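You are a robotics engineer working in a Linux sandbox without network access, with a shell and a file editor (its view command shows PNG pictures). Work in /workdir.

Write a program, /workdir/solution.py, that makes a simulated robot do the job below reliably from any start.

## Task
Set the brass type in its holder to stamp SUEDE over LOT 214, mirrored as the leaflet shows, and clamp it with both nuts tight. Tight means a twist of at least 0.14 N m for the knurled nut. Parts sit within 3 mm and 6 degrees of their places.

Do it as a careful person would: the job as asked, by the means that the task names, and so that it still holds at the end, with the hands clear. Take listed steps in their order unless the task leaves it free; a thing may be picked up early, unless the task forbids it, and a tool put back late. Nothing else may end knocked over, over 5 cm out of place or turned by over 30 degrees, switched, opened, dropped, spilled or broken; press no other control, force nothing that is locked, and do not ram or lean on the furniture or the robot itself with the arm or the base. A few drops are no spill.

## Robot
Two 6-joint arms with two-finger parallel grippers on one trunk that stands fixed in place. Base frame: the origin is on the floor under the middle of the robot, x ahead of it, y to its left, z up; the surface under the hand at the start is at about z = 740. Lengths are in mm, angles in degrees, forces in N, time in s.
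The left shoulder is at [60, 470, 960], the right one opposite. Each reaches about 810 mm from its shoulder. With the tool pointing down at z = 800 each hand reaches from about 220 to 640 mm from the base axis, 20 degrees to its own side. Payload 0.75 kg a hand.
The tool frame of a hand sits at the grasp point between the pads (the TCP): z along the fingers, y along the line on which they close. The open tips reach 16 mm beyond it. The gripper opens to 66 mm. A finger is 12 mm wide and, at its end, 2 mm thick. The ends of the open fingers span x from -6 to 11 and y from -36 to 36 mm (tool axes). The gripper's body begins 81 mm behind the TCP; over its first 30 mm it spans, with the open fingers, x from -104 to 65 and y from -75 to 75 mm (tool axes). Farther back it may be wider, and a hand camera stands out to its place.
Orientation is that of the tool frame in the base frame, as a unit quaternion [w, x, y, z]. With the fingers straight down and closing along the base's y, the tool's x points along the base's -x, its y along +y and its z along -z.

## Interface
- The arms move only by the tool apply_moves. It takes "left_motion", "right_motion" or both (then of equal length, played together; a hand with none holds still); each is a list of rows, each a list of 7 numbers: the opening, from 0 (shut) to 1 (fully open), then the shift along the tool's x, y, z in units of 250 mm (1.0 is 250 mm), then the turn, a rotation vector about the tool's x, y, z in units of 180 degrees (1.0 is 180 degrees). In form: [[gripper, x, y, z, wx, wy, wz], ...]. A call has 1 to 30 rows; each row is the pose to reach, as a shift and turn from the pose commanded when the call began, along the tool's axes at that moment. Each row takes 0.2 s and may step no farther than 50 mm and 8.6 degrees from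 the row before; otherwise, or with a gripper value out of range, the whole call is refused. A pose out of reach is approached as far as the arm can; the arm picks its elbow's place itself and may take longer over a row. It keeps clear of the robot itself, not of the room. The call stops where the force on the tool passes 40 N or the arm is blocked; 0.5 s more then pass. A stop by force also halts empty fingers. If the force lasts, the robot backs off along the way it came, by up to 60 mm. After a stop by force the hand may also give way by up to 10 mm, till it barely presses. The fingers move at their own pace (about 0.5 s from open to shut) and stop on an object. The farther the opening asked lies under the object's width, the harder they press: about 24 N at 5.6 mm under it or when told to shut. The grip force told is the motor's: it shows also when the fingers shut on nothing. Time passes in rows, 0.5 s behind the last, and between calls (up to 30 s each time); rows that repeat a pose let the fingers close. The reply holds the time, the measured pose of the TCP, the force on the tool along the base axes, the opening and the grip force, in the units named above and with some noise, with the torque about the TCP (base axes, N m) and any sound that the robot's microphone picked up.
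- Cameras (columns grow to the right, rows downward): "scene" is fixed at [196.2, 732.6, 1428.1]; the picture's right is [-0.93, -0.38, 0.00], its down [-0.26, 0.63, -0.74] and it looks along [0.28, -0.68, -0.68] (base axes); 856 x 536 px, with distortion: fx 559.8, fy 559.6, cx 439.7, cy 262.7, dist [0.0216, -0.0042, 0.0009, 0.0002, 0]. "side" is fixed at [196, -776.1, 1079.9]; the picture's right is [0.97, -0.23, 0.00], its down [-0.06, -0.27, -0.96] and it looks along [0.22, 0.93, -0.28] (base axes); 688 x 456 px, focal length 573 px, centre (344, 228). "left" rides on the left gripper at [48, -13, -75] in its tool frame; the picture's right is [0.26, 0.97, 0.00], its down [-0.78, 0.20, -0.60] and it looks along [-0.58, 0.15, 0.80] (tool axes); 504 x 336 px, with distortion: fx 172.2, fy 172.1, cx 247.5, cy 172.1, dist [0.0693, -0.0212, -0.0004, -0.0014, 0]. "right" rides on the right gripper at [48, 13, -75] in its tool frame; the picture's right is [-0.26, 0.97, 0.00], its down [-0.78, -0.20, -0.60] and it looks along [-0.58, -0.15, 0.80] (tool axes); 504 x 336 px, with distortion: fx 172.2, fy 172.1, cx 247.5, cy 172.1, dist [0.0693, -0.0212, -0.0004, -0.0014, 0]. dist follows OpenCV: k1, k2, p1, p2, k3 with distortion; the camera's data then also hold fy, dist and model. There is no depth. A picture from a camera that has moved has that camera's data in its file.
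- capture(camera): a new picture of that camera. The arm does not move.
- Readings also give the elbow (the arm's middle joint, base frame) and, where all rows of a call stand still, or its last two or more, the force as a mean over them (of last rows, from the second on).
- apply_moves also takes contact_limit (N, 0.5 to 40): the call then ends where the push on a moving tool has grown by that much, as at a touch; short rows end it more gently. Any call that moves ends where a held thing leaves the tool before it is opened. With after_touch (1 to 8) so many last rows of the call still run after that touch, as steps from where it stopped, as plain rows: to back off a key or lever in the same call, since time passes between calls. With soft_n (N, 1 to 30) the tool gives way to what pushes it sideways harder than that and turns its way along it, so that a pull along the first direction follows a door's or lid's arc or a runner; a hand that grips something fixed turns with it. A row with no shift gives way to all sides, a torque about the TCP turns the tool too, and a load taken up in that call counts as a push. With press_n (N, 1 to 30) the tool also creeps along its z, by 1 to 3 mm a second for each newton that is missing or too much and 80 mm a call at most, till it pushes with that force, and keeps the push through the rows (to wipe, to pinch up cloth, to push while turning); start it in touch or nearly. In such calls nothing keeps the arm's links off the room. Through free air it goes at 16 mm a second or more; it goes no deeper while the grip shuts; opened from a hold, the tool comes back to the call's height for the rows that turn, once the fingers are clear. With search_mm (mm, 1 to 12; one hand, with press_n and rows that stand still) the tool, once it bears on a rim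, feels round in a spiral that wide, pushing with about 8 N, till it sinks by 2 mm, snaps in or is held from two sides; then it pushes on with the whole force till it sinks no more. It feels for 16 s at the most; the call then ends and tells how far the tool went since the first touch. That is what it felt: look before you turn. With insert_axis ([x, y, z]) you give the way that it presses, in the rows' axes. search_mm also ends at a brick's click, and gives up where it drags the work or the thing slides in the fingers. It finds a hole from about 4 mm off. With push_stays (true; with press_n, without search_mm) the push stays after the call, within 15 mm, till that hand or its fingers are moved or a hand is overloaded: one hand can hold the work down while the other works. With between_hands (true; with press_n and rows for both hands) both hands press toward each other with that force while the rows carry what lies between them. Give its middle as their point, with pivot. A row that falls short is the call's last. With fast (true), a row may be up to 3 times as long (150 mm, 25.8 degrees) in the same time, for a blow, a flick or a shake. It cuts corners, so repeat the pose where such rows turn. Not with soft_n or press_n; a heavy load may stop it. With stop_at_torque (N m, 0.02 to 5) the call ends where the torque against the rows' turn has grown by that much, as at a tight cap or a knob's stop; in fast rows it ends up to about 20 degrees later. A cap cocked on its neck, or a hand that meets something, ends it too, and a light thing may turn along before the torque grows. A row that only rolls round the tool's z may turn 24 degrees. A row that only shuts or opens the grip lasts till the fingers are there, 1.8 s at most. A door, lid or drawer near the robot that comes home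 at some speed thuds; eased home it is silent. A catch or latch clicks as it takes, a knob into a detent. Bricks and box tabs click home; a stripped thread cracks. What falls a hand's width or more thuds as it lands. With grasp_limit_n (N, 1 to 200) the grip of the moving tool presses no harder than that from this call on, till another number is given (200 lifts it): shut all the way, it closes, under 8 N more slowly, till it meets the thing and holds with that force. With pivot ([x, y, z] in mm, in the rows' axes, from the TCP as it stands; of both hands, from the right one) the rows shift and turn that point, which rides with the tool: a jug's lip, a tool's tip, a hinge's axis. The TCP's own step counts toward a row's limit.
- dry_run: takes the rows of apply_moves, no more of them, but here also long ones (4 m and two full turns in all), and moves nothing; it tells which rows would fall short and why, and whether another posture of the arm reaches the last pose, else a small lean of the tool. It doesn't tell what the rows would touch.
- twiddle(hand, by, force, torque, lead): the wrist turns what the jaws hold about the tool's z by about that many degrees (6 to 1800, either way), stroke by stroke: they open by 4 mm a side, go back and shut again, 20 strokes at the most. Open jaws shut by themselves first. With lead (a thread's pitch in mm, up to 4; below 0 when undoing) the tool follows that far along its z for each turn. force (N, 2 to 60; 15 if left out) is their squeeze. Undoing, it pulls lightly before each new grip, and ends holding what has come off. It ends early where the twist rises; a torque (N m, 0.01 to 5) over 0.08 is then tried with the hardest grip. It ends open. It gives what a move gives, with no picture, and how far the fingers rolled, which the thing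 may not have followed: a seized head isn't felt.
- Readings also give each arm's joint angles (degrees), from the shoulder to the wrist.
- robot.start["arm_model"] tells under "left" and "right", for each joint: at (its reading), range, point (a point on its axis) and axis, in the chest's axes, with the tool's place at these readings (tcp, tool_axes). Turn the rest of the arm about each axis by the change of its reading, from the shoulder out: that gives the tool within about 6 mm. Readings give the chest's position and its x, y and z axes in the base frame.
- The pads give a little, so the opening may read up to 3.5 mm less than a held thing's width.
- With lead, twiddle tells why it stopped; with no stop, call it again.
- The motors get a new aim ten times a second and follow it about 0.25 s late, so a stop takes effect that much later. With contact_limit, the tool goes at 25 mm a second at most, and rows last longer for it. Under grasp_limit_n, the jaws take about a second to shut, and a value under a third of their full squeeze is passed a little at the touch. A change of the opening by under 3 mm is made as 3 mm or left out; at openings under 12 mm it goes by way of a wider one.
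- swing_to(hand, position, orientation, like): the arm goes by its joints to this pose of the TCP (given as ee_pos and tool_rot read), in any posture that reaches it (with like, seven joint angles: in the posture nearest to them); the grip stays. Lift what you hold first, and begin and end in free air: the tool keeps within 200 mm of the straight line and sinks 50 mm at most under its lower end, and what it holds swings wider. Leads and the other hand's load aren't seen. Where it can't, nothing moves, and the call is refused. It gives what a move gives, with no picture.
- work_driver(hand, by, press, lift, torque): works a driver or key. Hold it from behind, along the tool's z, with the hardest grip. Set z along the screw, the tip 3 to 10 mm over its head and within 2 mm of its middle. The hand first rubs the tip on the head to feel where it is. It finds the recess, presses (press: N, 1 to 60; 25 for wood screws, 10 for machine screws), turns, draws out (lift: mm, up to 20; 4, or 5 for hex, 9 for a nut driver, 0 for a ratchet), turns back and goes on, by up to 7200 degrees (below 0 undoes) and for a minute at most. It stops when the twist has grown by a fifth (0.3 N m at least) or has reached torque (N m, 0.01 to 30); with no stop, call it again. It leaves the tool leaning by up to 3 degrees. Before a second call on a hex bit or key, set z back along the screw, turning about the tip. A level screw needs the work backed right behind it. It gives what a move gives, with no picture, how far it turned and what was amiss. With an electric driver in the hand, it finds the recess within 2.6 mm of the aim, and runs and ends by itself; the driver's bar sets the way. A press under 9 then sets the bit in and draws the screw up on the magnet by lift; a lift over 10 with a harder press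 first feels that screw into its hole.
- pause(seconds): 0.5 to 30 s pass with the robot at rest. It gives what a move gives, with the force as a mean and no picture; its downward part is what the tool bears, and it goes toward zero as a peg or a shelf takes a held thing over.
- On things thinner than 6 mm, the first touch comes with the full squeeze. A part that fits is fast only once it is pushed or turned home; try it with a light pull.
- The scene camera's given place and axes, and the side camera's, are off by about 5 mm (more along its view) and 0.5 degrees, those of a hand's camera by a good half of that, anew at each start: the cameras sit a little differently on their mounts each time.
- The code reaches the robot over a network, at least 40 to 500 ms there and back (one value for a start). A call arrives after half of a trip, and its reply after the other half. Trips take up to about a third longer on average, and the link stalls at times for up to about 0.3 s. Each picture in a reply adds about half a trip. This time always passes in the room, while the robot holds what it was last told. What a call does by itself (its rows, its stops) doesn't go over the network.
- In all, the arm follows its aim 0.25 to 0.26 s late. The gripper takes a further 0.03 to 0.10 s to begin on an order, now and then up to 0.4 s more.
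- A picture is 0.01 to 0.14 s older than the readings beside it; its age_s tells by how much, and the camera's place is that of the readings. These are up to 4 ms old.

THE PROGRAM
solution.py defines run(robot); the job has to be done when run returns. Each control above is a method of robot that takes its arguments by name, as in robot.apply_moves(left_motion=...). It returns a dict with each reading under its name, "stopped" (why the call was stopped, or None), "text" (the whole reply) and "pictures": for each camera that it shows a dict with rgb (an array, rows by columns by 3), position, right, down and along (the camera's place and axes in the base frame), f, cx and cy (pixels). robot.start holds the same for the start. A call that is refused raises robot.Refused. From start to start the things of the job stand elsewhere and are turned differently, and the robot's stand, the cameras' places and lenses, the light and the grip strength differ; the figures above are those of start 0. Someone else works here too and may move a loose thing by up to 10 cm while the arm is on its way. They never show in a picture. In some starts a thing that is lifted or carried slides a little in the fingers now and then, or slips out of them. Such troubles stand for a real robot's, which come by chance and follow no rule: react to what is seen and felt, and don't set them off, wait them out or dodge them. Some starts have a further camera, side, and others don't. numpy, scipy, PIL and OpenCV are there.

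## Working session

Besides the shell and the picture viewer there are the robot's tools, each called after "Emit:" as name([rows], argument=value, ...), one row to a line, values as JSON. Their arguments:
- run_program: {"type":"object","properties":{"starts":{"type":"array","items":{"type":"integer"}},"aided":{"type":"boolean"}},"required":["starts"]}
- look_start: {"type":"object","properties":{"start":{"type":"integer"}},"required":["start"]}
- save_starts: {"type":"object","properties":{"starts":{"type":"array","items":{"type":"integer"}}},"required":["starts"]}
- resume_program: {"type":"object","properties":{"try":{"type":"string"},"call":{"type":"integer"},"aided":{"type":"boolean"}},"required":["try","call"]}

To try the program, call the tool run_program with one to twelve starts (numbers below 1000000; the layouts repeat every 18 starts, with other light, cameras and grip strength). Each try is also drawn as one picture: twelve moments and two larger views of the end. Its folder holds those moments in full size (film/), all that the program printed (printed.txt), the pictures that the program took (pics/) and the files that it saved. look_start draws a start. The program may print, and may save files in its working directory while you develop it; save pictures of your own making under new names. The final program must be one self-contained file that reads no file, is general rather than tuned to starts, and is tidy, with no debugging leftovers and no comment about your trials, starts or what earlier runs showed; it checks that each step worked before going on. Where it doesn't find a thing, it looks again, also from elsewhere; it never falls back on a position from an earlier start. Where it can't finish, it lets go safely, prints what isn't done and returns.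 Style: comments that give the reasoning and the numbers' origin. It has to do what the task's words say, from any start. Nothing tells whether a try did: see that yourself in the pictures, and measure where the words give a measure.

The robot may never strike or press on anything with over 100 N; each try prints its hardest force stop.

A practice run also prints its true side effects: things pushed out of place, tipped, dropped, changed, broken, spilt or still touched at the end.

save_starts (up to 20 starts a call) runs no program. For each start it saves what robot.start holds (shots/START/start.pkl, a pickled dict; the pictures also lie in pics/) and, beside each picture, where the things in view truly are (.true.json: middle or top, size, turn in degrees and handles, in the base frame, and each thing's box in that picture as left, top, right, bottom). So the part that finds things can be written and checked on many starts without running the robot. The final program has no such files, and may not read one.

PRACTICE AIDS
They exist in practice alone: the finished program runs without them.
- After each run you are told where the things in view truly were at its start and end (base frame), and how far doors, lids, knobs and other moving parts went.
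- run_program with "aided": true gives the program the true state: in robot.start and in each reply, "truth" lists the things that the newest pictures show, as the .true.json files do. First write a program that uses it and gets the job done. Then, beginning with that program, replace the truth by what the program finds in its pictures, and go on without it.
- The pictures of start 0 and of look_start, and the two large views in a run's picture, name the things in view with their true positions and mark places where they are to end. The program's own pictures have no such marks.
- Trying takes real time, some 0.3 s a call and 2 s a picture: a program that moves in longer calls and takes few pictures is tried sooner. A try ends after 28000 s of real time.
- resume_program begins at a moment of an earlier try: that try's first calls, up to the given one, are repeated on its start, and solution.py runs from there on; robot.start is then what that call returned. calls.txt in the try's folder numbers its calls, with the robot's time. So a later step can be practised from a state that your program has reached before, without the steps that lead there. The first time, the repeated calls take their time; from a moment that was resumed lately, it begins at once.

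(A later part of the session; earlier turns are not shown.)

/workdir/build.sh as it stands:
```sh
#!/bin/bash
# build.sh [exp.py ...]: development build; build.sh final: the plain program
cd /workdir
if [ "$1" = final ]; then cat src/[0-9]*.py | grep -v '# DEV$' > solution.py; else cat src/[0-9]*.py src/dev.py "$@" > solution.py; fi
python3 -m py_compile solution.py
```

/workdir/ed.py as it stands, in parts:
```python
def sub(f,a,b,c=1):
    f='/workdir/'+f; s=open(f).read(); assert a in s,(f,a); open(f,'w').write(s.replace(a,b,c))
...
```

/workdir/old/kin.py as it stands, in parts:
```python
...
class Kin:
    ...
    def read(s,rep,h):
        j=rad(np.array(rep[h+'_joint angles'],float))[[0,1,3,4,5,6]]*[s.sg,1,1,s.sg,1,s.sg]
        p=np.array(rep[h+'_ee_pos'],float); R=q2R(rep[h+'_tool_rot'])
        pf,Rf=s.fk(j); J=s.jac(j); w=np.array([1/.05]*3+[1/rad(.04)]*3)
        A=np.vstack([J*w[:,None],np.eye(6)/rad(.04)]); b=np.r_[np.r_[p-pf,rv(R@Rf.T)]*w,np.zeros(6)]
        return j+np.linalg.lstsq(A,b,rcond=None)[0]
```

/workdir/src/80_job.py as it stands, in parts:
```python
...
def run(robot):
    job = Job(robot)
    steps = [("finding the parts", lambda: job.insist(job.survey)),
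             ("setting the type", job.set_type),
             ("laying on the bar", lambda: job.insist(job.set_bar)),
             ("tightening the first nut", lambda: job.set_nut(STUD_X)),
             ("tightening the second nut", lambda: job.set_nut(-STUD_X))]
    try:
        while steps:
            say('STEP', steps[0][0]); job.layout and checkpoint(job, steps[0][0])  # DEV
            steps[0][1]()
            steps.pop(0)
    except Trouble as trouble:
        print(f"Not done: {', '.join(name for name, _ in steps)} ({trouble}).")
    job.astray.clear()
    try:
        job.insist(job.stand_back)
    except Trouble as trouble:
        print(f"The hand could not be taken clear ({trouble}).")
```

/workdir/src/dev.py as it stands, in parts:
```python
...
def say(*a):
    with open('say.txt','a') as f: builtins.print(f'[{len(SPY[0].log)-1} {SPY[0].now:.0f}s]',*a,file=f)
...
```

```bash
cd /workdir && sed -n 1640,2060p solution.py
```

```text
def bar_pinches(along, most_roll):
    """Across the bar. Up to the 13 degrees of its section's diagonal, it stays as the pads meet it."""
    lines = [about(X, roll) @ Y * s for roll in range(-most_roll, most_roll + 1, 5) for s in (1, -1)]
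    return [(line, along * X, abs(line) @ [0, BAR_WIDTH, BAR_HEIGHT], 20 * abs(line[2])) for line in lines]


def pinches(thing):
    """Where the pads may take a thing: line of closing, middle (in its own axes), width, cost."""
    if thing.name == "nut":
        return [(about(Z, a) @ Y, 0 * Z, NUT, 0) for a in range(0, 360, 20)]
    if thing.name == "bar":
        return bar_pinches(0, 10)
    (foot, body), top = thing.shape.parts, 10 if thing.name == "spacer" else FACE
    middle, width = Z * (body.z0 + body.z1) / 2, 2 * body.outline[1, 0] + 0.4
    holds = [(Y, middle, BODY, 0), (X, middle, width, 0)]
    if tilt(thing.T) > 60:          # a pad on the face is a last resort
        holds.append((Z, Z * (foot.z0 + top) / 2, top - foot.z0, 9))
    return [(s * line, *rest) for line, *rest in holds for s in (1, -1)]


def rough_pinches(thing):
    """Askew or off the middle: good enough to bring a thing nearer, but not to fit it."""
    if thing.name == "bar":
        return [hold for along in (0, 35, -35) for hold in bar_pinches(along, 30)]
    up, corners, holds = thing.T[2, :3], thing.shape.parts[-1].corners, []
    spins = (0,) if thing.name == "nut" else (-28, -14, 0, 14, 28)
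    for (line, middle, width, cost), spin, roll in itertools.product(pinches(thing), spins, (-24, -12, 0, 12, 24)):
        skew = about(up, spin) @ about(unit(np.cross(up, line)), roll) @ line
        holds.append((skew, middle, width + np.ptp(corners @ skew) - np.ptp(corners @ line),
                      cost + (spin / 20) ** 2 + (roll / 12) ** 2))
    return holds


def from_above(line):
    """The tool's axes for closing along a line, with the fingers as steep as they can be."""
    side = X if abs(line[2]) == 1 else unit(np.cross(Z, line))
    return np.array([side, line, np.cross(side, line)]).T


class Move(NamedTuple):
    """An arm takes a thing at the tool pose `grasp` and brings it to `target`."""

    arm: Arm
    grasp: np.ndarray       # in the thing's axes, like the pinch's line and middle
    line: np.ndarray
    middle: np.ndarray
    width: float
    target: np.ndarray
    rest: np.ndarray        # where the thing comes to rest from there
    final: bool
    rough: bool = False


class Planner:
    """The cheapest chain of moves that takes a thing to one of its goals.

    Far places can be reached only with a leaning hand, and a piece that lies on its side must
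    be stood up, so a thing may have to be put down on a free spot and taken anew. The states
    are its present pose, the goals and a set of such resting poses; a grip joins two states if
    it is within reach at both. Clearances are checked only along the best chain.
    """

    def __init__(self, bench, thing, holds, goals, rests=(), lean_cost=1.0):
        self.bench, self.thing = bench, thing
        self.states = np.array([thing.T, *goals, *rests])
        self.final = np.isin(np.arange(len(self.states)), 1 + np.arange(len(goals)))
        self.grips = [(arm, pose(middle, from_above(line) @ about(Y, lean)), width, cost)
                      for arm in bench.arms for line, middle, width, cost in holds for lean in LEANS]
        self.frames = np.array([grip[1] for grip in self.grips])
        self.checked = {}

        level = self.costs()
        self.take = level + [cost + 0.2 * (arm is not bench.active) for arm, _, _, cost in self.grips]
        self.put, self.tip = level.copy(), np.zeros(level.shape)
        # Put down tipped about the line of closing, it falls onto its base, if that leaves
        # 8 degrees to toppling. The tool then stands as for a neighbouring lean.
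        size = np.ptp(thing.shape.corners, axis=0)
        limit = deg(np.arctan2(np.where(abs(self.frames[:, 1, 1]) > 0.5, size[0], size[1]), size[2])) - 8
        for steps in () if thing.name == "bar" else range(-6, 7):
            cost = np.roll(level.reshape(-1, len(LEANS)), -steps, 1).reshape(level.shape) + abs(steps) / 2
            better = (cost < self.put) & (abs(steps) * LEANS[1] <= limit) & ~self.final[:, None]
            self.tip[better], self.put[better] = steps * LEANS[1], cost[better]
        self.put[0] = np.inf
        self.put[self.final] *= lean_cost
        if not goals:                   # it is only to be stood up, anywhere
            self.final[1:] = self.states[1:, 2, 2] > 0.99

    def costs(self):
        """For each state and grip: the tool's lean, the nearness of limits and of the table's
        edge, and a stretched elbow, with which the arm scatters most."""
        T = self.states[:, None] @ (self.frames @ pose([-PAD_X, 0, 3 - TIP]))
        cost = np.full(T.shape[:2], np.inf)
        for arm in self.bench.arms:
            steep = (T[..., 2, 2] < -np.cos(rad(53))) & [grip[0] is arm for grip in self.grips]
            low = T[steep]
            slack = arm.slack(np.array([low, pose(45 * Z) @ low, low @ pose(-45 * Z)])).min(0)
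            palm = (low[:, 2, :3] @ PALM_CORNERS.T).min(1) + low[:, 2, 3] - MAT_Z
            lean = deg(np.arccos(-low[:, 2, 2].clip(-1, 1)))
            stretch = ramp(deg(arm.joints_for(low)[:, 2]), 65, 29)
            cost[steep] = np.where((slack > 0) & (palm > 7), (lean / 30) ** 2 + ramp(slack, 10, 0)
                                   + 2 * ramp(palm, 25, 7) + 2 * stretch ** 2, np.inf)
        return cost + ramp(self.states[:, :1, 3] - self.bench.layout.low[0], EDGE_ZONE, 0) ** 2

    def to_go(self):
        """The cost from each state to a goal, and from holding each grip; by value iteration."""
        to_go = np.where(self.final, 0, np.inf)
        for _ in range(5):
            holding = (self.put + to_go[:, None]).min(0)
            to_go = np.where(self.final, 0, (self.take + holding).min(1) + EXTRA_MOVE)
        return to_go, holding

    def best_chain(self):
        """(from, grip, to) for each move; empty if there is none."""
        to_go, holding = self.to_go()
        chain, state = [], 0
        while np.isfinite(to_go[0]) and not self.final[state]:
            grip = np.argmin(self.take[state] + holding)
            chain.append((state, grip, np.argmin(self.put[:, grip] + to_go)))
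            state = chain[-1][2]
        return chain

    def target(self, state, grip):
        T, corners = self.states[state], self.thing.shape.corners
        R = about((T @ self.frames[grip])[:3, 1], self.tip[state, grip]) @ T[:3, :3]
        lift = (corners @ T[2, :3]).min() - (corners @ R[2]).min()
        if self.thing.name == "bar":    # held askew, it has one finger under it
            lift += BAR_WIDTH * abs(self.frames[grip][2, 1])
        return pose(T[:3, 3] + lift * Z, R)

    def grasps(self, grip):
        """The tool's poses in the thing's axes for each of the fingertips' places."""
        frame = self.frames[grip]
        grasps = frame @ [pose(place - [PAD_X, 0, TIP]) for place in FINGERTIPS]
        if self.thing.name == "bar":
            # No finger fits between bar and type, so the tips go no deeper than its underside.
            # Held off its middle it droops, so what touches it is centred.
            pads = apply(grasps[0], finger_points(self.grips[grip][2], range(12))[:, :, ::2].reshape(2, -1, 3))
            deeper = frame[:3, 2] * (pads[..., 2].min(1).max() + BAR_HEIGHT / 2 - 0.3) / -frame[2, 2]
            touching = (pads + deeper)[abs(pads[..., 2] + deeper[2]) < BAR_HEIGHT / 2]
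            grasps = pose(deeper + X * (frame[0, 3] - touching[:, 0].mean())) @ grasps
        return grasps

    def crowding(self, taking, state, grip):
        """What each place of the fingertips costs at one end of a move; the best is charged once."""
        if (taking, state, grip) not in self.checked:
            width, grasps = self.grips[grip][2], self.grasps(grip)
            poses = (self.states[state] if taking else self.target(state, grip)) @ grasps
            wide = width + (APPROACH if taking else RELEASE)
            if self.thing.name == "bar":
                usable = (FINGERTIPS[:, 0] == 0) & (FINGERTIPS[:, 2] > 3)
            elif self.thing.name == "nut":          # on the wrist's axis
                usable = (FINGERTIPS[:, 0] == PAD_X) & (FINGERTIPS[:, 2] > 0)
            else:                                   # off the piece's own foot
                fingers = finger_points(width + 3, range(0, 24, 2)).reshape(-1, 3)
                usable = np.array([self.thing.shape.distance(apply(T, fingers)).min() > 1.4 for T in grasps])
            room = np.where(usable, 20.0, 0)
            # The open hand comes and goes along its fingers, the loaded one straight up and down.
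            for height, (way, gap) in itertools.product((0, 7, 18, 35), ((-poses[0, :3, 2], wide), (Z, width - 1))):
                if (room > 0.6).any():
                    raised = pose(way * height) @ poses[room > 0.6]
                    room[room > 0.6] = np.minimum(room[room > 0.6], self.bench.room(raised, gap, [self.thing]))
            cost = np.where(room > 0.6, 2 * ramp(room, 3, 0) ** 2, np.inf) + LOOSE_HOLD
            (self.take if taking else self.put)[state, grip] += max(cost.min() - 0.3, 0)
            self.checked[taking, state, grip] = cost
        return self.checked[taking, state, grip]

    def first_move(self):
        """None if there is no way."""
        while len(self.checked) < 1500:
            chain, known = self.best_chain(), len(self.checked)
            if not chain:
                break
            costs = [self.crowding(True, start, grip) + self.crowding(False, end, grip)
                     for start, grip, end in chain]
            blocked = [link for link, cost in zip(chain, costs) if np.isinf(cost.min())]
            if len(self.checked) == known and blocked:      # each end is free, but not for one hold
                self.put[blocked[0][2], blocked[0][1]] = np.inf
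            elif len(self.checked) == known:
                _, grip, end = chain[0]
                arm, frame, width, _ = self.grips[grip]
                return Move(arm, self.grasps(grip)[costs[0].argmin()], frame[:3, 1], frame[:3, 3], width,
                            self.target(end, grip), self.states[end], self.final[end])
        return None


# ---------------------------------------------------------------- taking and putting down

class Handler(Bench):
    """Moves loose things, checking by picture and by the fingers' gap at each step."""

    def screened(self, view, subject):
        """The view without the load and the small things that may stand before the subject."""
        things = [thing for thing in self.loose + self.fitted if thing is not subject]
        if subject.name not in ("holder", "bar"):
            things = [thing for thing in things if thing.name != "bar"
                      and norm(thing.at - view.eye) < norm(subject.at - view.eye)]
        if self.held:
            things.append(self.held.moved(view.arm.tool))
        return view.without([solid for thing in things for solid in thing.solids])

    def confirm(self, view, thing):
        """Sharpens a thing's pose from a close picture, and reads a type that has been stood up."""
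        views = [self.screened(view, thing)]
        level = abs(wrap(tilt(thing.T), 360 if thing.kind == "type" else 180)) < 3
        if thing.kind == "type" and level:
            unread = thing.name == "type"
            seen = read_face(views, thing.T, (-10, 0, 10) + (170, 180, 190) * unread, FLAT)
            T, there = seen.T, seen.score > 0.85 if unread else seen.score > 0.8 and seen.name == thing.name
            if there:
                thing.name, thing.shape = seen.name, seen.shape
        else:
            # From one start alone, a piece's outline may lock onto a neighbouring parallel edge.
            # But the bar, or a nut seen edge on, would match any straight edge near it.
            steps = (0,) if thing.name == "bar" or (thing.name == "nut" and not level) else (0, -7, 7)
            fits = [refine(views, thing.shape, shifted(thing.T, [x, y, 0]),
                           FLAT if level else (3, 3, 0.3, 2, 2, 6), axes=np.eye(3))
                    for x, y in itertools.product(steps, repeat=2)]
            T, score = max(fits, key=lambda fit: fit[1] - 0.005 * norm((fit[0] - thing.T)[:3, 3]))
            there = score > 0.58 or (score > 0.25 and looks_like(views, Thing(thing.name, T, thing.shape)))
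        if thing.name == "bar":         # this one view hardly shows where it lies lengthwise
            slid = (inv(thing.T) @ T)[0, 3]
            T, there = T @ pose(-slid * X), there and abs(slid) < 2.5
        if not there:
            raise Lost(thing)
        thing.T = T

    def grasp(self, thing, move):
        """Shuts the fingers on a thing and returns its pose in the tool frame; None, with the
        hand still open, if it lies otherwise than planned."""
        arm, planned = move.arm, thing.T
        self.travel(arm, self.hover(arm, thing.T @ move.grasp @ pose(-30 * Z)), move.width + APPROACH)
        self.confirm(arm.look(), thing)
        if norm((thing.T - planned)[:3, 3]) > 3 or angle(thing.T, planned) > 4 and thing.kind != "nut":
            return None
        if thing.kind == "nut":         # its turn about its own axis means nothing
            thing.T = pose(thing.at, planned[:3, :3])
        goal = thing.T @ move.grasp
        arm.approach(goal @ pose(-2 * Z), -30 * goal[:3, 2], learning=0.5)
        if norm((arm.tool - goal)[:3, 3]) > 8:
            raise Lost(thing)
        arm.settle(goal, -6 * goal[:3, 2], 1.2, 0.7 if thing.name == "bar" else 1.2)
        arm.grip(0)
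        if not (2 if move.rough else move.width - 4.5) < arm.gap < move.width + 1.5:
            raise Lost(thing)

        # The pads centre the thing and turn it flat to them.
        T = inv(arm.tool) @ thing.T
        R = turn(np.cross(T[:3, :3] @ move.line, Y))
        T = pose(PAD_X * X + TIP * Z, R) @ pose(-PAD_X * X - TIP * Z) @ T
        return shifted(T, -apply(T, move.middle)[1] * Y)

    def plan(self, thing, goals, lean_cost=1.0):
        """The next move toward one of the goals; with none, toward standing anywhere."""
        ups = [Z, -Z] if thing.name == "nut" or tilt(thing.T) > 135 else [Z]
        if thing.name not in ("nut", "bar") and tilt(thing.T) > 20:
            side = resting_ups(thing.shape)[2]
            ups += [X, -X, side, side * [1, -1, 1]]
        rests = np.reshape(self.resting_poses(thing, ups), (-1, 4, 4))
        planner = Planner(self, thing, pinches(thing), goals, rests, lean_cost)
        move = planner.first_move()
        if move:
            return move
        # No square grip can take it: it is first hauled, lying as it does, to a better place.
        up = max(ups, key=lambda up: up @ thing.T[2, :3])
        to_go = np.where(rests[:, 2, :3] @ up > 0.99, planner.to_go()[0][1 + len(goals):], np.inf)
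        best = [rests[k] for k in np.argsort(to_go)[:50] if np.isfinite(to_go[k])]
        move = best and Planner(self, thing, rough_pinches(thing), best).first_move()
        if move:
            return move._replace(final=False, rough=True)
        raise Lost(thing, "cannot be taken where it lies")

    def fetch(self, thing, goals, lean_cost=1.0):
        """Brings a thing into the hand, in a grip that suits one of its goals; returns that move."""
        for _ in range(8):
            move = self.plan(thing, goals, lean_cost)
            T = self.grasp(thing, move)
            if T is not None:
                self.loose.remove(thing)
                self.held, self.origin, self.slid = Thing(thing.name, T, thing.shape), move.arm.tool, 0
                self.travel_z = TRAVEL_Z
                if not move.rough and not self.check_load(move.arm.look(), lifted=False):
                    raise Trouble(f"the {thing.name} has moved as the fingers shut")
                self.lift()
                if move.final:
                    return move
                thing = self.put_down(move)
        raise Trouble(f"the {thing.name} does not come to lie well")

    def check_load(self, view, lifted=True):
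        """Measures the load's place in the fingers; False if it is not found there.

        This view can hardly tell sideways from downward. So a picture before the lift settles
        the one, and later pictures show how far the load has slid down.
        """
        tool, held = view.arm.tool, self.held
        if view.arm.gap < 6:
            raise Trouble(f"the {held.name} has slipped or turned in the fingers")
        axes, before = from_above(tool[:3, 1]), tool @ held.T

        def fit(freedom, slide=0, reaches=(6, 5, 4, 3, 2, 2)):
            return refine([view], held.shape, shifted(before, -slide * Z), freedom, reaches, axes)

        if held.name == "bar":          # it may droop, and nothing shows a shift along it
            T, score = fit((0.02, 0.7, 0.5, 3, 8, 1), reaches=(9, 6, 5, 4, 3, 2, 2))
        else:
            T, score = fit((1, 0.1, 0.2, 0.5, 0.3, 0.5))
            if lifted:
                fits = [fit((0.03, 0.1, 2, 0.5, 0.3, 0.5), slide) for slide in (0, 3, 6)]
                slid = max(fits, key=lambda found: found[1] + 0.1 * (found is fits[0]))
                if (before - slid[0])[2, 3] > 1.8 and slid[1] > score - 0.1:
                    T, score = slid
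        if not lifted:                  # polished sides that mirror the mat show few edges
            held.score = score
        if score < min(0.25, 0.6 * held.score) or norm((T - before)[:3, 3]) > 4.5:
            return False
        held.T = inv(tool) @ T
        held.T[1, 3] = np.clip(held.T[1, 3], -0.25, 0.25)       # the pads centre it, but for the camera's error
        self.slid += (before - T)[2, 3]
        return True

    def let_go(self):
        """Opens the hand and draws it back. Returns the load, if any, as it was let go."""
        arm = self.active
        if not arm:
            return None
        if arm.opening == 0:
            arm.grip(arm.gap + RELEASE + 1)
        thing, self.held = self.held and self.held.moved(arm.tool), None
        back = arm.tool @ pose(-30 * Z)
        if arm.slack(back) > -4 and self.room(back, arm.gap) > min(self.room(arm.tool, arm.gap), 3):
            arm.nudge(back, 10)
        self.rise(learning=0)
        return thing

    def lower(self, goal):
        """Sets the load down, aiming a little too low so that it surely touches."""
        arm = self.active
        arm.approach(shifted(goal, -1.5 * Z), 12 * Z)
        if (arm.tool - goal)[2, 3] > 1.5:
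            arm.nudge(shifted(arm.tool, -3 * Z))

    def put_down(self, move):
        arm = move.arm
        self.travel(arm, self.hover(arm, move.target @ inv(self.held.T), arm.gap))
        if not move.rough:              # else it may well have turned in the pads
            self.check_load(arm.look())
        self.lower(move.target @ inv(self.held.T))
        thing = self.let_go()
        # If it was tipped, it has fallen over the edge on which it stood.
        heights = thing.corners[:, 2]
        edge = thing.shape.corners[heights < heights.min() + 3].mean(0)
        xy = (apply(thing.T, edge) - move.rest[:3, :3] @ edge)[:2]
        thing.T = pose([*xy, move.rest[2, 3]], move.rest[:3, :3])
        self.loose.append(thing)
        self.confirm(arm.look(), thing)
        return thing

    def check_holder(self, views):
        """Follows the holder, which may have shifted, and all that is in it."""
        views = [self.screened(view, self.holder) for view in views]
        T, score = refine(views, self.holder.shape, self.holder.T, FLAT)
        if abs(self.local(T)[0, 3]) > 1:
            # Few of its edges run crosswise, and a stronger one behind them may draw it lengthwise.
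            stayed = refine(views, self.holder.shape, self.holder.T, (0.3, *FLAT[1:]), (3, 2, 2))
            if stayed[1] > score - 0.1:
                T, score = stayed
        if score < 0.25:
            raise Lost(self.holder)
        self.move_holder(T)

    def recover(self):
        """Brings the hand into free air, open and empty; a load goes back to where it was taken."""
        arm = self.active
        if not arm:
            return
        if self.held and arm.gap > 2 and arm.opening == 0:
            self.rise(learning=0)
            arm.resync()
            self.travel(arm, self.hover(arm, self.origin, arm.gap))
            self.lower(shifted(self.origin, Z))
        if self.held:
            self.astray.append(self.held.moved(arm.tool))
        self.let_go()
        arm.resync()

    def stand_back(self):
        self.recover()
        self.use(None)

    def insist(self, step, *details):
        """Runs a step again after each trouble, having looked anew for what went astray."""
        trouble = None
        for _ in range(8):
            try:
                if trouble:
                    self.recover()
                while self.astray:
                    self.search(self.astray.pop())
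                return step(*details)
            except (Trouble, self.robot.Refused) as error:
                trouble = str(error)
                if isinstance(error, Lost):
                    self.astray.append(error.thing)
        raise Trouble(trouble)


# ---------------------------------------------------------------- the job

# The leaflet's two lines, with the red stripe toward the setter: each is set from right to left.
LINES = {ROW_Y: ("S", "U", "E", "D", "E"), -ROW_Y: ("L", "O", "T", "spacer", "2", "1", "4")}
SYMMETRIC = ("O", "1", "spacer", "bar")         # the same after a half turn
GLYPH_TOP = 13 + FACE - POCKET_DEPTH            # heights over the holder's top
NUT_HOME, NUT_ON_TIP = BAR_HEIGHT + NUT_HEIGHT / 2, 16.3
PITCH = 1.0
ON_STUD = (0.3, 0.3, 2, 1, 1, 0.01)             # how far a nut's pose there may be off
# Over the 0.14 N m asked by the reading's friction and twice its scatter, and under the 0.3 at
# which weak pads begin to roll round a nut. Past its seat a nut takes 0.015 N m more for each
# degree, so a last turn of 6 degrees adds up to 0.09.
TIGHT, RESERVE = 0.23, 6
```

```bash
cd /workdir && cp -r src old/src_ctx13 && cat ed.py && python3 - <<'E'
import glob,re
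files=sorted(glob.glob('src/[0-9]*.py'))
for k,f in enumerate(files):
    s=open(f).read().strip('\n')+'\n'
    if k: s='\n\n'+s
    open(f,'w').write(s)
E
grep -n "except" src/*.py; cat src/dev.py; python3 -m pyflakes --version; python3 -c "import numpy; print(numpy.__version__, numpy.linalg.LinAlgError.__mro__)"
```

```text
def sub(f,a,b,c=1):
    f='/workdir/'+f; s=open(f).read(); assert a in s,(f,a); open(f,'w').write(s.replace(a,b,c))
def cut(f,a,b,new):
    """replace from marker a up to (not including) marker b (None = end)"""
    f='/workdir/'+f; s=open(f).read(); i=s.index(a); j=len(s) if b is None else s.index(b,i); open(f,'w').write(s[:i]+new+s[j:])
src/70_handle.py:224:            except (Trouble, self.robot.Refused) as error:
src/80_job.py:421:    except Trouble as trouble:
src/80_job.py:426:    except Trouble as trouble:
src/dev.py:77:    except Exception as e:

# ---- development only
import pickle, time, traceback, builtins
np.set_printoptions(precision=2,suppress=True,linewidth=170)
class Spy:
    def __init__(s,r): s.r=r; s.start=r.start; s.Refused=r.Refused; s.log=[('start',{},r.start)]; s.truth=r.start.get('truth'); s.now=0
    def __getattr__(s,name):
        def call(**kw):
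            rep=getattr(s.r,name)(**kw); slim=dict(rep,pictures={c:{k:v for k,v in p.items() if k!='rgb'} for c,p in rep.get('pictures',{}).items()})
            s.log.append((name,kw,slim)); s.now=rep.get('time_s',s.now); return rep
        return call
VIEWS=[]; DUMP={}; SPY=[]
def say(*a):
    with open('say.txt','a') as f: builtins.print(f'[{len(SPY[0].log)-1} {SPY[0].now:.0f}s]',*a,file=f)
_look=Arm.look
def look(self,*a,**k):
    v=_look(self,*a,**k); v.meta=dict(call=len(self.robot.log)-1,T=v.T,arm=self.name,gains=self.gains,gap=self.gap,cam=self.camera,q=v.q,located=v.located); VIEWS.append(v.meta); return v
Arm.look=look
_place=Arm.place
def place(self,v):
    _place(self,v)
    if hasattr(v,'meta'): v.meta.update(T=v.T,cam=self.camera)
Arm.place=place
FOLLOW=DUMP['follow']=[]
_follow=Arm.follow
def follow(self,path,opening=None,ease=True,learning=.35,**o):
    q0,free=self.q,learning>0; _follow(self,path,opening,ease,learning,**o)
    FOLLOW.append(dict(call=len(self.robot.log)-1,arm=self.name,q0=q0,path=path,q=self.q,bias=self.bias.copy(),ease=ease,free=free,cmd=self.command,shoulder=self.shoulder))
Arm.follow=follow
def state_of(b):
    th=lambda t:t and dict(name=t.name,T=t.T,score=t.score,parts=[(p.outline,p.z0,p.z1) for p in t.shape.parts])
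    L=b.layout
    return dict(fits=[a.fit.copy() for a in b.arms],sight=[list(a.sightings) for a in b.arms],bias=[a.bias.copy() for a in b.arms],
        layout=L and dict(low=L.low,high=L.high,middle=L.middle,front=L.front,fixtures=[th(t) for t in L.fixtures]),
        holder=th(b.holder),rest=th(b.rest),loose=[th(t) for t in b.loose],fitted=[th(t) for t in b.fitted])
def checkpoint(b,key,**more):
    th=lambda t:t and dict(name=t.name,T=t.T,score=t.score,parts=[(p.outline,p.z0,p.z1) for p in t.shape.parts])
    s=state_of(b); s.update(call=len(b.robot.log)-1,held=th(b.held),active=b.active and b.active.name,more=more,origin=b.origin,placed={k:b.fitted.index(t) for k,t in b.placed.items() if t in b.fitted},
        arms=[{k:copy.deepcopy(v) for k,v in a.__dict__.items() if k not in('robot','reply')} for a in b.arms],
        plain={k:copy.deepcopy(v) for k,v in b.__dict__.items() if k not in('placed','astray','robot','arms','layout','holder','rest','loose','fitted','active','held','random') and isinstance(v,(int,float,dict,set,list,tuple))})
    DUMP.setdefault(key,s)
def thing_of(t):
    if t is None: return None
    if t['name'] in SHAPES: return Thing(t['name'],t['T'],score=t['score'])
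    parts=[Prism(*p) for p in t['parts']]
    return Thing(t['name'],t['T'],Shape(parts,[p.edges(1.8) if t['name']=='type' else p.edges(200) for p in parts]),t['score'])
def restore(spy,s):
    b=Job.__new__(Job); b.travel_z=TRAVEL_Z; b.robot=spy; b.arms=[]; b.random=np.random.default_rng(0); b.__dict__.update(s.get('plain',{}))
    for a in s['arms']:
        arm=Arm.__new__(Arm); arm.__dict__.update(a); arm.robot=spy; b.arms.append(arm)
        if arm.name+'_ee_pos' in spy.start: arm.take(spy.start)
    L=b.layout=Layout.__new__(Layout); L.__dict__.update(s['layout']); L.fixtures=[thing_of(t) for t in L.fixtures]
    L.leaflet=L.fixtures[0]; L.boards=[t for t in L.fixtures if t.name=='board']
    b.holder,b.rest,b.held=(thing_of(s[k]) for k in ('holder','rest','held'))
    b.loose=[thing_of(t) for t in s['loose']]; b.fitted=[thing_of(t) for t in s['fitted']]
    b.astray=[]; b.placed={k:b.fitted[i] for k,i in s.get('placed',{}).items()}; b.origin=s.get('origin')
    b.active={a.name:a for a in b.arms}.get(s['active']); return b
def dump(spy):
    import resource
    say('END cpu',round(time.process_time()),'MB',resource.getrusage(0).ru_maxrss//1024)
    pickle.dump(dict(log=spy.log,views=VIEWS,dump=DUMP),open('log.pkl','wb'))
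def truth_miss(b,name,T):
    """estimate minus the nearest true thing, in the frame tied to the holder"""
    rep=b.robot.log[-1][2]
    if not rep.get('truth'): return ''
    th=rep['truth']; th=th['things'] if isinstance(th,dict) else th
    h=[t for t in th if 'holder' in t['name']]
    if h and 'off' not in DUMP and b.holder: DUMP['off']=(apply(b.holder.T,[0,-3.1,0])-h[0]['centre'])*[1,1,0]
    if 'off' not in DUMP or not th: return ''
    t=min(th,key=lambda t:norm(T[:3,3]-DUMP['off']-t['centre']))
    return f"true{T[:3,3]-DUMP['off']-t['centre']} yaw {wrap(yaw(T)-t['yaw'],180):.0f} tilt {tilt(T):.0f}/{t['tilt']}"
real_run=run
def main(spy): real_run(spy)
def run(robot):
    spy=Spy(robot); SPY.append(spy)
    try: main(spy)
    except Exception as e:
        say(traceback.format_exc()); builtins.print('EXC',repr(e)[:100])
    finally: dump(spy)
2.3.5 (<class 'numpy.linalg.LinAlgError'>, <class 'ValueError'>, <class 'Exception'>, <class 'BaseException'>, <class 'object'>)
python3.13: No module named pyflakes
```

```bash
cd /workdir && sed -n 212,232p src/70_handle.py && sed -n 405,432p src/80_job.py && python3 - <<'E'
from ed import *
sub('src/70_handle.py','''            except (Trouble, self.robot.Refused) as error:
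''','''            except (Trouble, self.robot.Refused, ValueError, cv2.error) as error:   # the last two: a failed fit
''')
sub('src/80_job.py','''    except Trouble as trouble:
        print(f"Not done:''','''    except Exception as trouble:        # whatever went wrong, the hand still has to let go safely
        print(f"Not done:''')
sub('src/80_job.py','''    except Trouble as trouble:
        print(f"The hand''','''    except Exception as trouble:
        print(f"The hand''')
sub('src/80_job.py','''        print(f"Not done:''','''        say(traceback.format_exc())  # DEV
        print(f"Not done:''')
E
./build.sh final; python3 - <<'E'
import ast,re,collections
s=open('/workdir/solution.py').read(); t=ast.parse(s)
defs=[]
for n in ast.walk(t):
    if isinstance(n,(ast.FunctionDef,ast.ClassDef)): defs.append(n.name)
for n in t.body:
    if isinstance(n,ast.Assign):
        defs+=[x.id for tg in n.targets for x in ast.walk(tg) if isinstance(x,ast.Name)]
    if isinstance(n,(ast.Import,ast.ImportFrom)): defs+=[(a.asname or a.name) for a in n.names]
use=collections.Counter([n.id for n in ast.walk(t) if isinstance(n,ast.Name) and isinstance(n.ctx,ast.Load)]+[n.attr for n in ast.walk(t) if isinstance(n,ast.Attribute) and isinstance(n.ctx,ast.Load)])
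print('unused',[d for d in defs if not use[d]])
attrs={n.attr for n in ast.walk(t) if isinstance(n,ast.Attribute) and isinstance(n.ctx,ast.Store)}
print('attrs',[a for a in attrs if not use[a]])
import builtins
for f in ast.walk(t):
    if isinstance(f,ast.FunctionDef):
        st={n.id for n in ast.walk(f) if isinstance(n,ast.Name) and isinstance(n.ctx,ast.Store)}|{a.arg for a in f.args.args}
        ld={n.id for n in ast.walk(f) if isinstance(n,ast.Name) and isinstance(n.ctx,ast.Load)}
        if st-ld-{'_','self'}: print(f.name,st-ld-{'_','self'})
allst={n.id for n in ast.walk(t) if isinstance(n,ast.Name) and isinstance(n.ctx,ast.Store)}|{a.arg for n in ast.walk(t) if isinstance(n,ast.arguments) for a in n.args+[x for x in (n.vararg,n.kwarg) if x]}|set(defs)|{n.name for n in ast.walk(t) if isinstance(n,ast.ExceptHandler)}
print('undefined',{n.id for n in ast.walk(t) if isinstance(n,ast.Name)}-allst-set(dir(builtins)))
print(max(map(len,s.splitlines())), len(s.splitlines()), re.findall(r'\n{4,}',s), re.findall(r'(?i).*(?:trial|start \d|DEV|say\(|open\().*',s))
E
```

```text
        self.use(None)

    def insist(self, step, *details):
        """Runs a step again after each trouble, having looked anew for what went astray."""
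        trouble = None
        for _ in range(8):
            try:
                if trouble:
                    self.recover()
                while self.astray:
                    self.search(self.astray.pop())
                return step(*details)
            except (Trouble, self.robot.Refused) as error:
                say('TROUBLE', error)  # DEV
                trouble = str(error)
                if isinstance(error, Lost):
                    self.astray.append(error.thing)
        raise Trouble(trouble)
            if total > 2 * 360 * (NUT_ON_TIP - NUT_HOME) / PITCH:
                raise Trouble("a nut does not get tight")


def run(robot):
    job = Job(robot)
    steps = [("finding the parts", lambda: job.insist(job.survey)),
             ("setting the type", job.set_type),
             ("laying on the bar", lambda: job.insist(job.set_bar)),
             ("tightening the first nut", lambda: job.set_nut(STUD_X)),
             ("tightening the second nut", lambda: job.set_nut(-STUD_X))]
    try:
        while steps:
            say('STEP', steps[0][0]); job.layout and checkpoint(job, steps[0][0])  # DEV
            steps[0][1]()
            steps.pop(0)
    except Trouble as trouble:
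        print(f"Not done: {', '.join(name for name, _ in steps)} ({trouble}).")
    job.astray.clear()
    try:
        job.insist(job.stand_back)
    except Trouble as trouble:
        print(f"The hand could not be taken clear ({trouble}).")
unused ['run']
attrs []
undefined set()
118 2455 [] []
```

```bash
cd /workdir && ./build.sh final && md5sum solution.py && cp solution.py old/final_a.py && df -h /workdir | tail -1 && du -sh runs
```

```text
d8bed3b8e470d33d7e0b8bef73c01081  solution.py
/dev/vda        252G  7.7G   74G  10% /
6.0G	runs
```

Emit:
run_program(starts=[108,111,113,114,120,125])

```text
start 108: the program ran to its end; ended at 3801 s after 1612 calls; force stops 0; side effects: none; picture: runs/060_start108/film.png
truly, at the start (base frame, mm): type holder middle [375.0, 50.0, 759.0], turned -8.0 degrees; brass type middle [342.0, -41.0, 753.0], turned 138.0 degrees; brass type middle [538.0, 245.0, 753.0], turned 177.0 degrees; brass type middle [587.0, -142.0, 753.0], turned -11.0 degrees; brass type middle [541.0, 339.0, 753.0], turned -7.0 degrees; brass type middle [281.0, 394.0, 753.0], turned -89.0 degrees; brass type middle [315.0, -152.0, 753.0], turned -3.0 degrees; brass type middle [329.0, 293.0, 753.0], turned 4.0 degrees; brass type middle [521.0, -95.0, 753.0], turned -120.0 degrees; spacer block middle [484.0, 307.0, 750.0], turned -131.0 degrees; brass type middle [308.0, 201.0, 753.0], turned -166.0 degrees; brass type middle [512.0, -155.0, 753.0], turned 16.0 degrees; brass type middle [363.0, 155.0, 753.0], turned 41.0 degrees; clamp bar middle [535.0, 70.0, 758.0], turned -90.0 degrees; knurled nut middle [467.0, 413.0, 751.0], turned -118.0 degrees; knurled nut middle [388.0, -304.0, 744.0], turned 95.0 degrees
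truly, at the end (base frame, mm): type holder middle [376.0, 50.0, 759.0], turned -8.0 degrees; brass type middle [420.0, 67.0, 769.0], turned -8.0 degrees; brass type middle [400.0, 69.0, 769.0], turned -8.0 degrees; brass type middle [380.0, 72.0, 769.0], turned -8.0 degrees; brass type middle [359.0, 75.0, 769.0], turned -9.0 degrees; brass type middle [339.0, 79.0, 769.0], turned -9.0 degrees; brass type middle [417.0, 27.0, 769.0], turned -8.0 degrees; brass type middle [400.0, 30.0, 769.0], turned 172.0 degrees; brass type middle [384.0, 32.0, 769.0], turned -8.0 degrees; spacer block middle [371.0, 34.0, 766.0], turned -8.0 degrees; brass type middle [359.0, 36.0, 769.0], turned -8.0 degrees; brass type middle [346.0, 38.0, 769.0], turned -8.0 degrees; brass type middle [331.0, 40.0, 769.0], turned -8.0 degrees; clamp bar middle [377.0, 53.0, 767.0], turned -8.0 degrees; knurled nut middle [457.0, 41.0, 774.0], turned -81.0 degrees; knurled nut middle [455.0, -357.0, 744.0], turned 67.0 degrees
Not done: tightening the second nut (no nut was found).

start 111: the program ran to its end; ended at 1842 s after 935 calls; force stops 0; side effects: none; picture: runs/060_start111/film.png
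truly, at the start (base frame, mm): type holder middle [487.0, 6.0, 759.0], turned -83.0 degrees; brass type middle [538.0, -233.0, 763.0], turned 113.0 degrees; brass type middle [349.0, 344.0, 753.0], turned -76.0 degrees; brass type middle [335.0, -152.0, 753.0], turned 3.0 degrees; brass type middle [695.0, 227.0, 753.0], turned -82.0 degrees; brass type middle [673.0, 279.0, 753.0], turned -70.0 degrees; brass type middle [346.0, -218.0, 753.0], turned -136.0 degrees; brass type middle [363.0, 210.0, 753.0], turned -173.0 degrees; brass type middle [391.0, 51.0, 753.0], turned -100.0 degrees; spacer block middle [581.0, 303.0, 750.0], turned 161.0 degrees; brass type middle [365.0, -52.0, 753.0], turned -79.0 degrees; brass type middle [373.0, -136.0, 753.0], turned -99.0 degrees; brass type middle [404.0, 123.0, 753.0], turned -90.0 degrees; clamp bar middle [600.0, 58.0, 758.0], turned -98.0 degrees; knurled nut middle [455.0, 320.0, 754.0], turned -2.0 degrees; knurled nut middle [362.0, -269.0, 744.0], turned 53.0 degrees
truly, at the end (base frame, mm): type holder middle [487.0, 6.0, 759.0], turned -83.0 degrees; brass type middle [515.0, -33.0, 769.0], turned -83.0 degrees; brass type middle [513.0, -13.0, 769.0], turned -83.0 degrees; brass type middle [510.0, 8.0, 769.0], turned -83.0 degrees; brass type middle [507.0, 28.0, 769.0], turned -83.0 degrees; brass type middle [505.0, 49.0, 769.0], turned -83.0 degrees; brass type middle [476.0, -40.0, 769.0], turned -83.0 degrees; brass type middle [475.0, -24.0, 769.0], turned -83.0 degrees; brass type middle [473.0, -7.0, 769.0], turned -83.0 degrees; spacer block middle [471.0, 5.0, 766.0], turned 97.0 degrees; brass type middle [469.0, 17.0, 769.0], turned -83.0 degrees; brass type middle [468.0, 31.0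, 769.0], turned 97.0 degrees; brass type middle [465.0, 45.0, 769.0], turned -83.0 degrees; clamp bar middle [490.0, 6.0, 767.0], turned -83.0 degrees; knurled nut middle [480.0, 87.0, 774.0], turned -162.0 degrees; knurled nut middle [501.0, -75.0, 774.0], turned 12.0 degrees

start 113: the program ran to its end; ended at 1808 s after 872 calls; force stops 2, the hardest at 40 N; side effects: none; picture: runs/060_start113/film.png
truly, at the start (base frame, mm): type holder middle [490.0, 15.0, 759.0], turned -89.0 degrees; brass type middle [356.0, -193.0, 753.0], turned 36.0 degrees; brass type middle [382.0, 117.0, 753.0], turned -136.0 degrees; brass type middle [487.0, -373.0, 750.0], turned 158.0 degrees; brass type middle [646.0, 319.0, 753.0], turned 124.0 degrees; brass type middle [335.0, 185.0, 753.0], turned 106.0 degrees; brass type middle [442.0, -176.0, 763.0], turned 153.0 degrees; brass type middle [452.0, 196.0, 763.0], turned -104.0 degrees; brass type middle [363.0, 71.0, 753.0], turned -174.0 degrees; spacer block middle [439.0, 357.0, 760.0], turned -102.0 degrees; brass type middle [361.0, 320.0, 753.0], turned -54.0 degrees; brass type middle [605.0, -229.0, 753.0], turned 36.0 degrees; brass type middle [417.0, -35.0, 753.0], turned 153.0 degrees; clamp bar middle [591.0, 34.0, 758.0], turned -84.0 degrees; knurled nut middle [603.0, 242.0, 744.0], turned 145.0 degrees; knurled nut middle [580.0, -166.0, 744.0], turned 101.0 degrees
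truly, at the end (base frame, mm): type holder middle [488.0, 14.0, 759.0], turned -90.0 degrees; brass type middle [511.0, -28.0, 769.0], turned -90.0 degrees; brass type middle [511.0, -8.0, 769.0], turned -90.0 degrees; brass type middle [511.0, 54.0, 769.0], turned -90.0 degrees; brass type middle [511.0, 34.0, 769.0], turned -90.0 degrees; brass type middle [511.0, 13.0, 769.0], turned -90.0 degrees; brass type middle [471.0, -30.0, 769.0], turned -90.0 degrees; brass type middle [471.0, -14.0, 769.0], turned 90.0 degrees; brass type middle [471.0, 3.0, 769.0], turned -90.0 degrees; spacer block middle [472.0, 16.0, 766.0], turned 90.0 degrees; brass type middle [472.0, 28.0, 769.0], turned -90.0 degrees; brass type middle [472.0, 42.0, 769.0], turned 90.0 degrees; brass type middle [472.0, 56.0, 769.0], turned -90.0 degrees; clamp bar middle [491.0, 14.0, 767.0], turned -91.0 degrees; knurled nut middle [491.0, -68.0, 774.0], turned 177.0 degrees; knurled nut middle [492.0, 96.0, 774.0], turned 178.0 degrees

start 114: the program ran to its end; ended at 1832 s after 937 calls; force stops 0; side effects: none; picture: runs/060_start114/film.png
truly, at the start (base frame, mm): type holder middle [456.0, 72.0, 759.0], turned -93.0 degrees; brass type middle [387.0, -168.0, 750.0], turned 172.0 degrees; brass type middle [576.0, 215.0, 753.0], turned -82.0 degrees; brass type middle [337.0, 18.0, 753.0], turned 2.0 degrees; brass type middle [355.0, 282.0, 753.0], turned -43.0 degrees; brass type middle [351.0, 124.0, 753.0], turned 61.0 degrees; brass type middle [538.0, 70.0, 753.0], turned -154.0 degrees; brass type middle [348.0, 221.0, 753.0], turned 113.0 degrees; brass type middle [618.0, -189.0, 753.0], turned 23.0 degrees; spacer block middle [629.0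, 410.0, 750.0], turned -42.0 degrees; brass type middle [624.0, 268.0, 753.0], turned 122.0 degrees; brass type middle [568.0, -176.0, 753.0], turned -49.0 degrees; brass type middle [346.0, -253.0, 753.0], turned -66.0 degrees; clamp bar middle [604.0, 57.0, 758.0], turned -94.0 degrees; knurled nut middle [452.0, 211.0, 750.0], turned -166.0 degrees; knurled nut middle [598.0, -121.0, 744.0], turned 124.0 degrees
truly, at the end (base frame, mm): type holder middle [456.0, 72.0, 759.0], turned -93.0 degrees; brass type middle [477.0, 29.0, 769.0], turned -93.0 degrees; brass type middle [478.0, 49.0, 769.0], turned -93.0 degrees; brass type middle [479.0, 70.0, 769.0], turned -93.0 degrees; brass type middle [480.0, 90.0, 769.0], turned -93.0 degrees; brass type middle [481.0, 111.0, 769.0], turned -93.0 degrees; brass type middle [438.0, 29.0, 769.0], turned -93.0 degrees; brass type middle [439.0, 45.0, 769.0], turned 87.0 degrees; brass type middle [440.0, 62.0, 769.0], turned -93.0 degrees; spacer block middle [440.0, 75.0, 766.0], turned 87.0 degrees; brass type middle [441.0, 87.0, 769.0], turned -93.0 degrees; brass type middle [442.0, 100.0, 769.0], turned -93.0 degrees; brass type middle [442.0, 115.0, 769.0], turned -93.0 degrees; clamp bar middle [459.0, 71.0, 767.0], turned -93.0 degrees; knurled nut middle [464.0, 153.0, 774.0], turned 39.0 degrees; knurled nut middle [454.0, -10.0, 774.0], turned 133.0 degrees

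start 120: the program ran to its end; ended at 2046 s after 1085 calls; force stops 1, the hardest at 40 N; side effects: none; picture: runs/060_start120/film.png
truly, at the start (base frame, mm): type holder middle [478.0, 115.0, 759.0], turned -91.0 degrees; brass type middle [570.0, -53.0, 753.0], turned 106.0 degrees; brass type middle [401.0, 173.0, 753.0], turned -55.0 degrees; brass type middle [617.0, -50.0, 753.0], turned 33.0 degrees; brass type middle [625.0, 367.0, 753.0], turned 16.0 degrees; brass type middle [636.0, 418.0, 753.0], turned 53.0 degrees; brass type middle [338.0, -191.0, 753.0], turned -35.0 degrees; brass type middle [595.0, 287.0, 753.0], turned 126.0 degrees; brass type middle [357.0, -46.0, 753.0], turned 103.0 degrees; spacer block middle [396.0, 35.0, 750.0], turned -100.0 degrees; brass type middle [388.0, 231.0, 753.0], turned 24.0 degrees; brass type middle [547.0, -71.0, 746.0], turned -64.0 degrees; brass type middle [372.0, 114.0, 753.0], turned -107.0 degrees; clamp bar middle [568.0, 121.0, 758.0], turned -84.0 degrees; knurled nut middle [450.0, 359.0, 754.0], turned -66.0 degrees; knurled nut middle [574.0, -109.0, 744.0], turned 144.0 degrees
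truly, at the end (base frame, mm): type holder middle [479.0, 114.0, 759.0], turned -91.0 degrees; brass type middle [500.0, 72.0, 769.0], turned -91.0 degrees; brass type middle [501.0, 92.0, 769.0], turned -91.0 degrees; brass type middle [502.0, 155.0, 769.0], turned -91.0 degrees; brass type middle [502.0, 134.0, 769.0], turned -91.0 degrees; brass type middle [501.0, 113.0, 769.0], turned -91.0 degrees; brass type middle [461.0, 70.0, 769.0], turned -91.0 degrees; brass type middle [462.0, 87.0, 769.0], turned 89.0 degrees; brass type middle [462.0, 104.0, 769.0], turned -91.0 degrees; spacer block middle [462.0, 116.0, 766.0], turned -91.0 degrees; brass type middle [463.0, 129.0, 769.0], turned -91.0 degrees; brass type middle [463.0, 142.0, 769.0], turned 89.0 degrees; brass type middle [463.0, 157.0, 769.0], turned -91.0 degrees; clamp bar middle [482.0, 114.0, 767.0], turned -91.0 degrees; knurled nut middle [483.0, 196.0, 774.0], turned 143.0 degrees; knurled nut middle [480.0, 32.0, 774.0], turned 127.0 degrees

start 125: the program ran to its end; ended at 2198 s after 1256 calls; force stops 0; side effects: none; picture: runs/060_start125/film.png
truly, at the start (base frame, mm): type holder middle [501.0, 83.0, 759.0], turned 92.0 degrees; brass type middle [421.0, -212.0, 753.0], turned -98.0 degrees; brass type middle [623.0, 258.0, 756.0], turned -142.0 degrees; brass type middle [444.0, -150.0, 753.0], turned -114.0 degrees; brass type middle [422.0, 343.0, 753.0], turned 55.0 degrees; brass type middle [530.0, 373.0, 763.0], turned 89.0 degrees; brass type middle [581.0, -44.0, 753.0], turned 170.0 degrees; brass type middle [388.0, 58.0, 753.0], turned 156.0 degrees; brass type middle [416.0, -73.0, 753.0], turned -92.0 degrees; spacer block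 middle [567.0, 433.0, 760.0], turned -104.0 degrees; brass type middle [579.0, 94.0, 753.0], turned -14.0 degrees; brass type middle [485.0, -56.0, 753.0], turned 88.0 degrees; brass type middle [594.0, -283.0, 763.0], turned 156.0 degrees; clamp bar middle [657.0, 73.0, 758.0], turned -93.0 degrees; knurled nut middle [712.0, 344.0, 744.0], turned -157.0 degrees; knurled nut middle [402.0, -154.0, 744.0], turned 98.0 degrees
truly, at the end (base frame, mm): type holder middle [501.0, 83.0, 759.0], turned 91.0 degrees; brass type middle [477.0, 125.0, 769.0], turned 92.0 degrees; brass type middle [477.0, 104.0, 769.0], turned 92.0 degrees; brass type middle [478.0, 84.0, 769.0], turned 92.0 degrees; brass type middle [478.0, 63.0, 769.0], turned 91.0 degrees; brass type middle [479.0, 42.0, 769.0], turned 92.0 degrees; brass type middle [516.0, 128.0, 769.0], turned 91.0 degrees; brass type middle [516.0, 111.0, 769.0], turned 91.0 degrees; brass type middle [517.0, 94.0, 769.0], turned 91.0 degrees; spacer block middle [517.0, 82.0, 766.0], turned 91.0 degrees; brass type middle [518.0, 70.0, 769.0], turned 91.0 degrees; brass type middle [518.0, 56.0, 769.0], turned 91.0 degrees; brass type middle [518.0, 41.0, 769.0], turned 91.0 degrees; clamp bar middle [497.0, 84.0, 767.0], turned -89.0 degrees; knurled nut middle [495.0, 165.0, 774.0], turned -34.0 degrees; knurled nut middle [500.0, 1.0, 774.0], turned 137.0 degrees
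```

View /workdir/runs/060_start108/film.png

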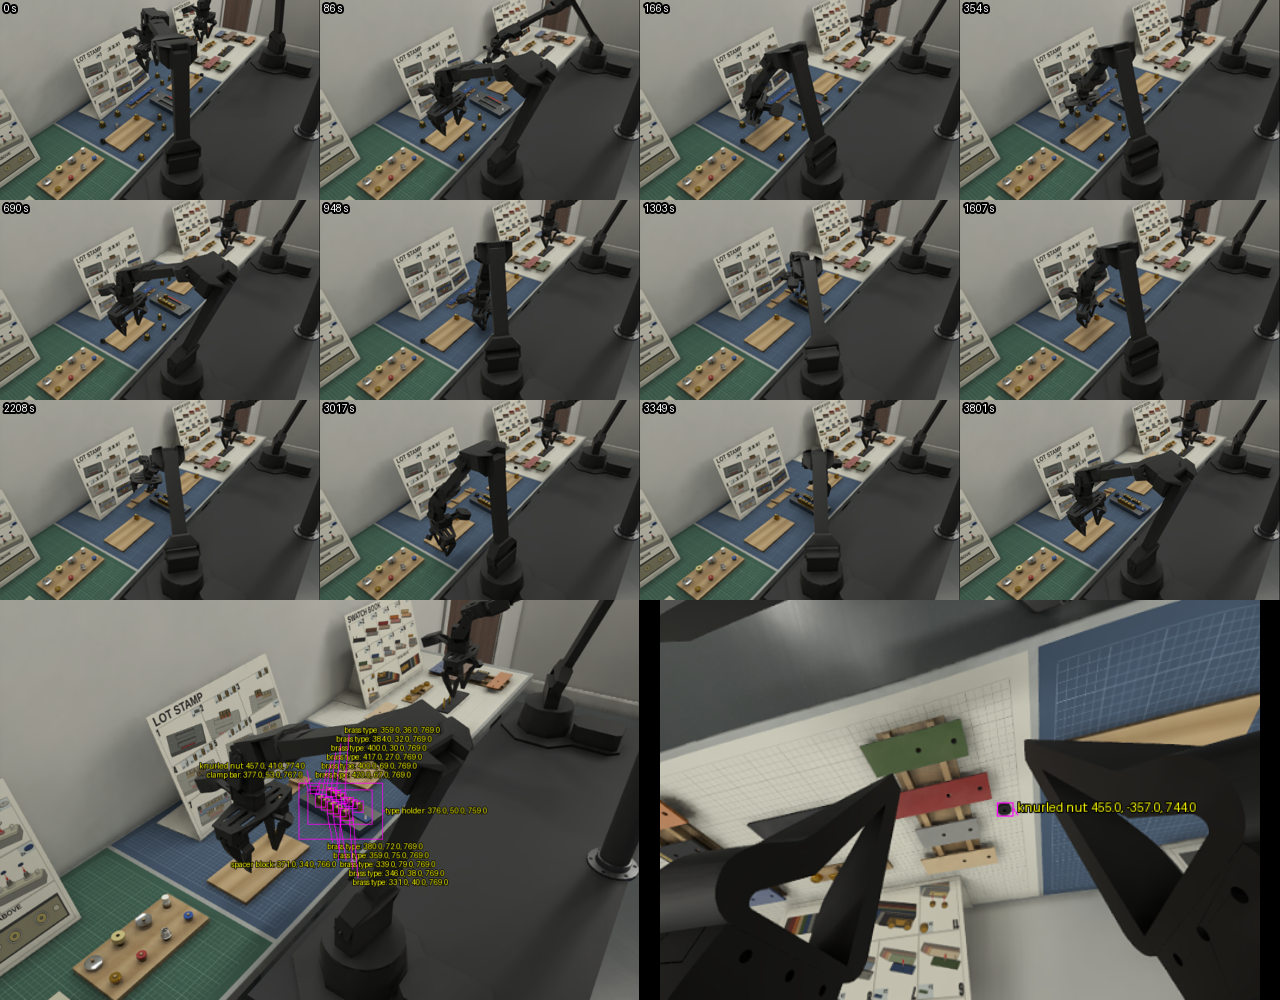

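```bash
cd /workdir; ls runs/060_start108/pics | wc -l; ls runs/060_start108/pics | tail -5; tail -5 runs/060_start108/calls.txt | cut -c1-300; cat runs/060_start108/pics/$(ls runs/060_start108/pics | grep json | tail -1)
```

```text
1172
994_right.png
996_right.json
996_right.png
998_right.json
998_right.png
1608 3791.7 s apply_moves
1609 3792.0 s capture
1610 3793.9 s apply_moves
1611 3795.0 s swing_to
1612 3800.6 s apply_moves
{"position": [271.6, -175.1, 888.3], "right": [-0.3342, 0.9416, -0.04], "down": [0.7578, 0.2937, 0.5826], "along": [0.5603, 0.1644, -0.8117], "f": 172.2, "cx": 247.5, "cy": 172.1, "fy": 172.1, "dist": [0.0693, -0.0212, -0.0004, -0.0014, 0], "model": "radial", "age_s": 0.045}
```

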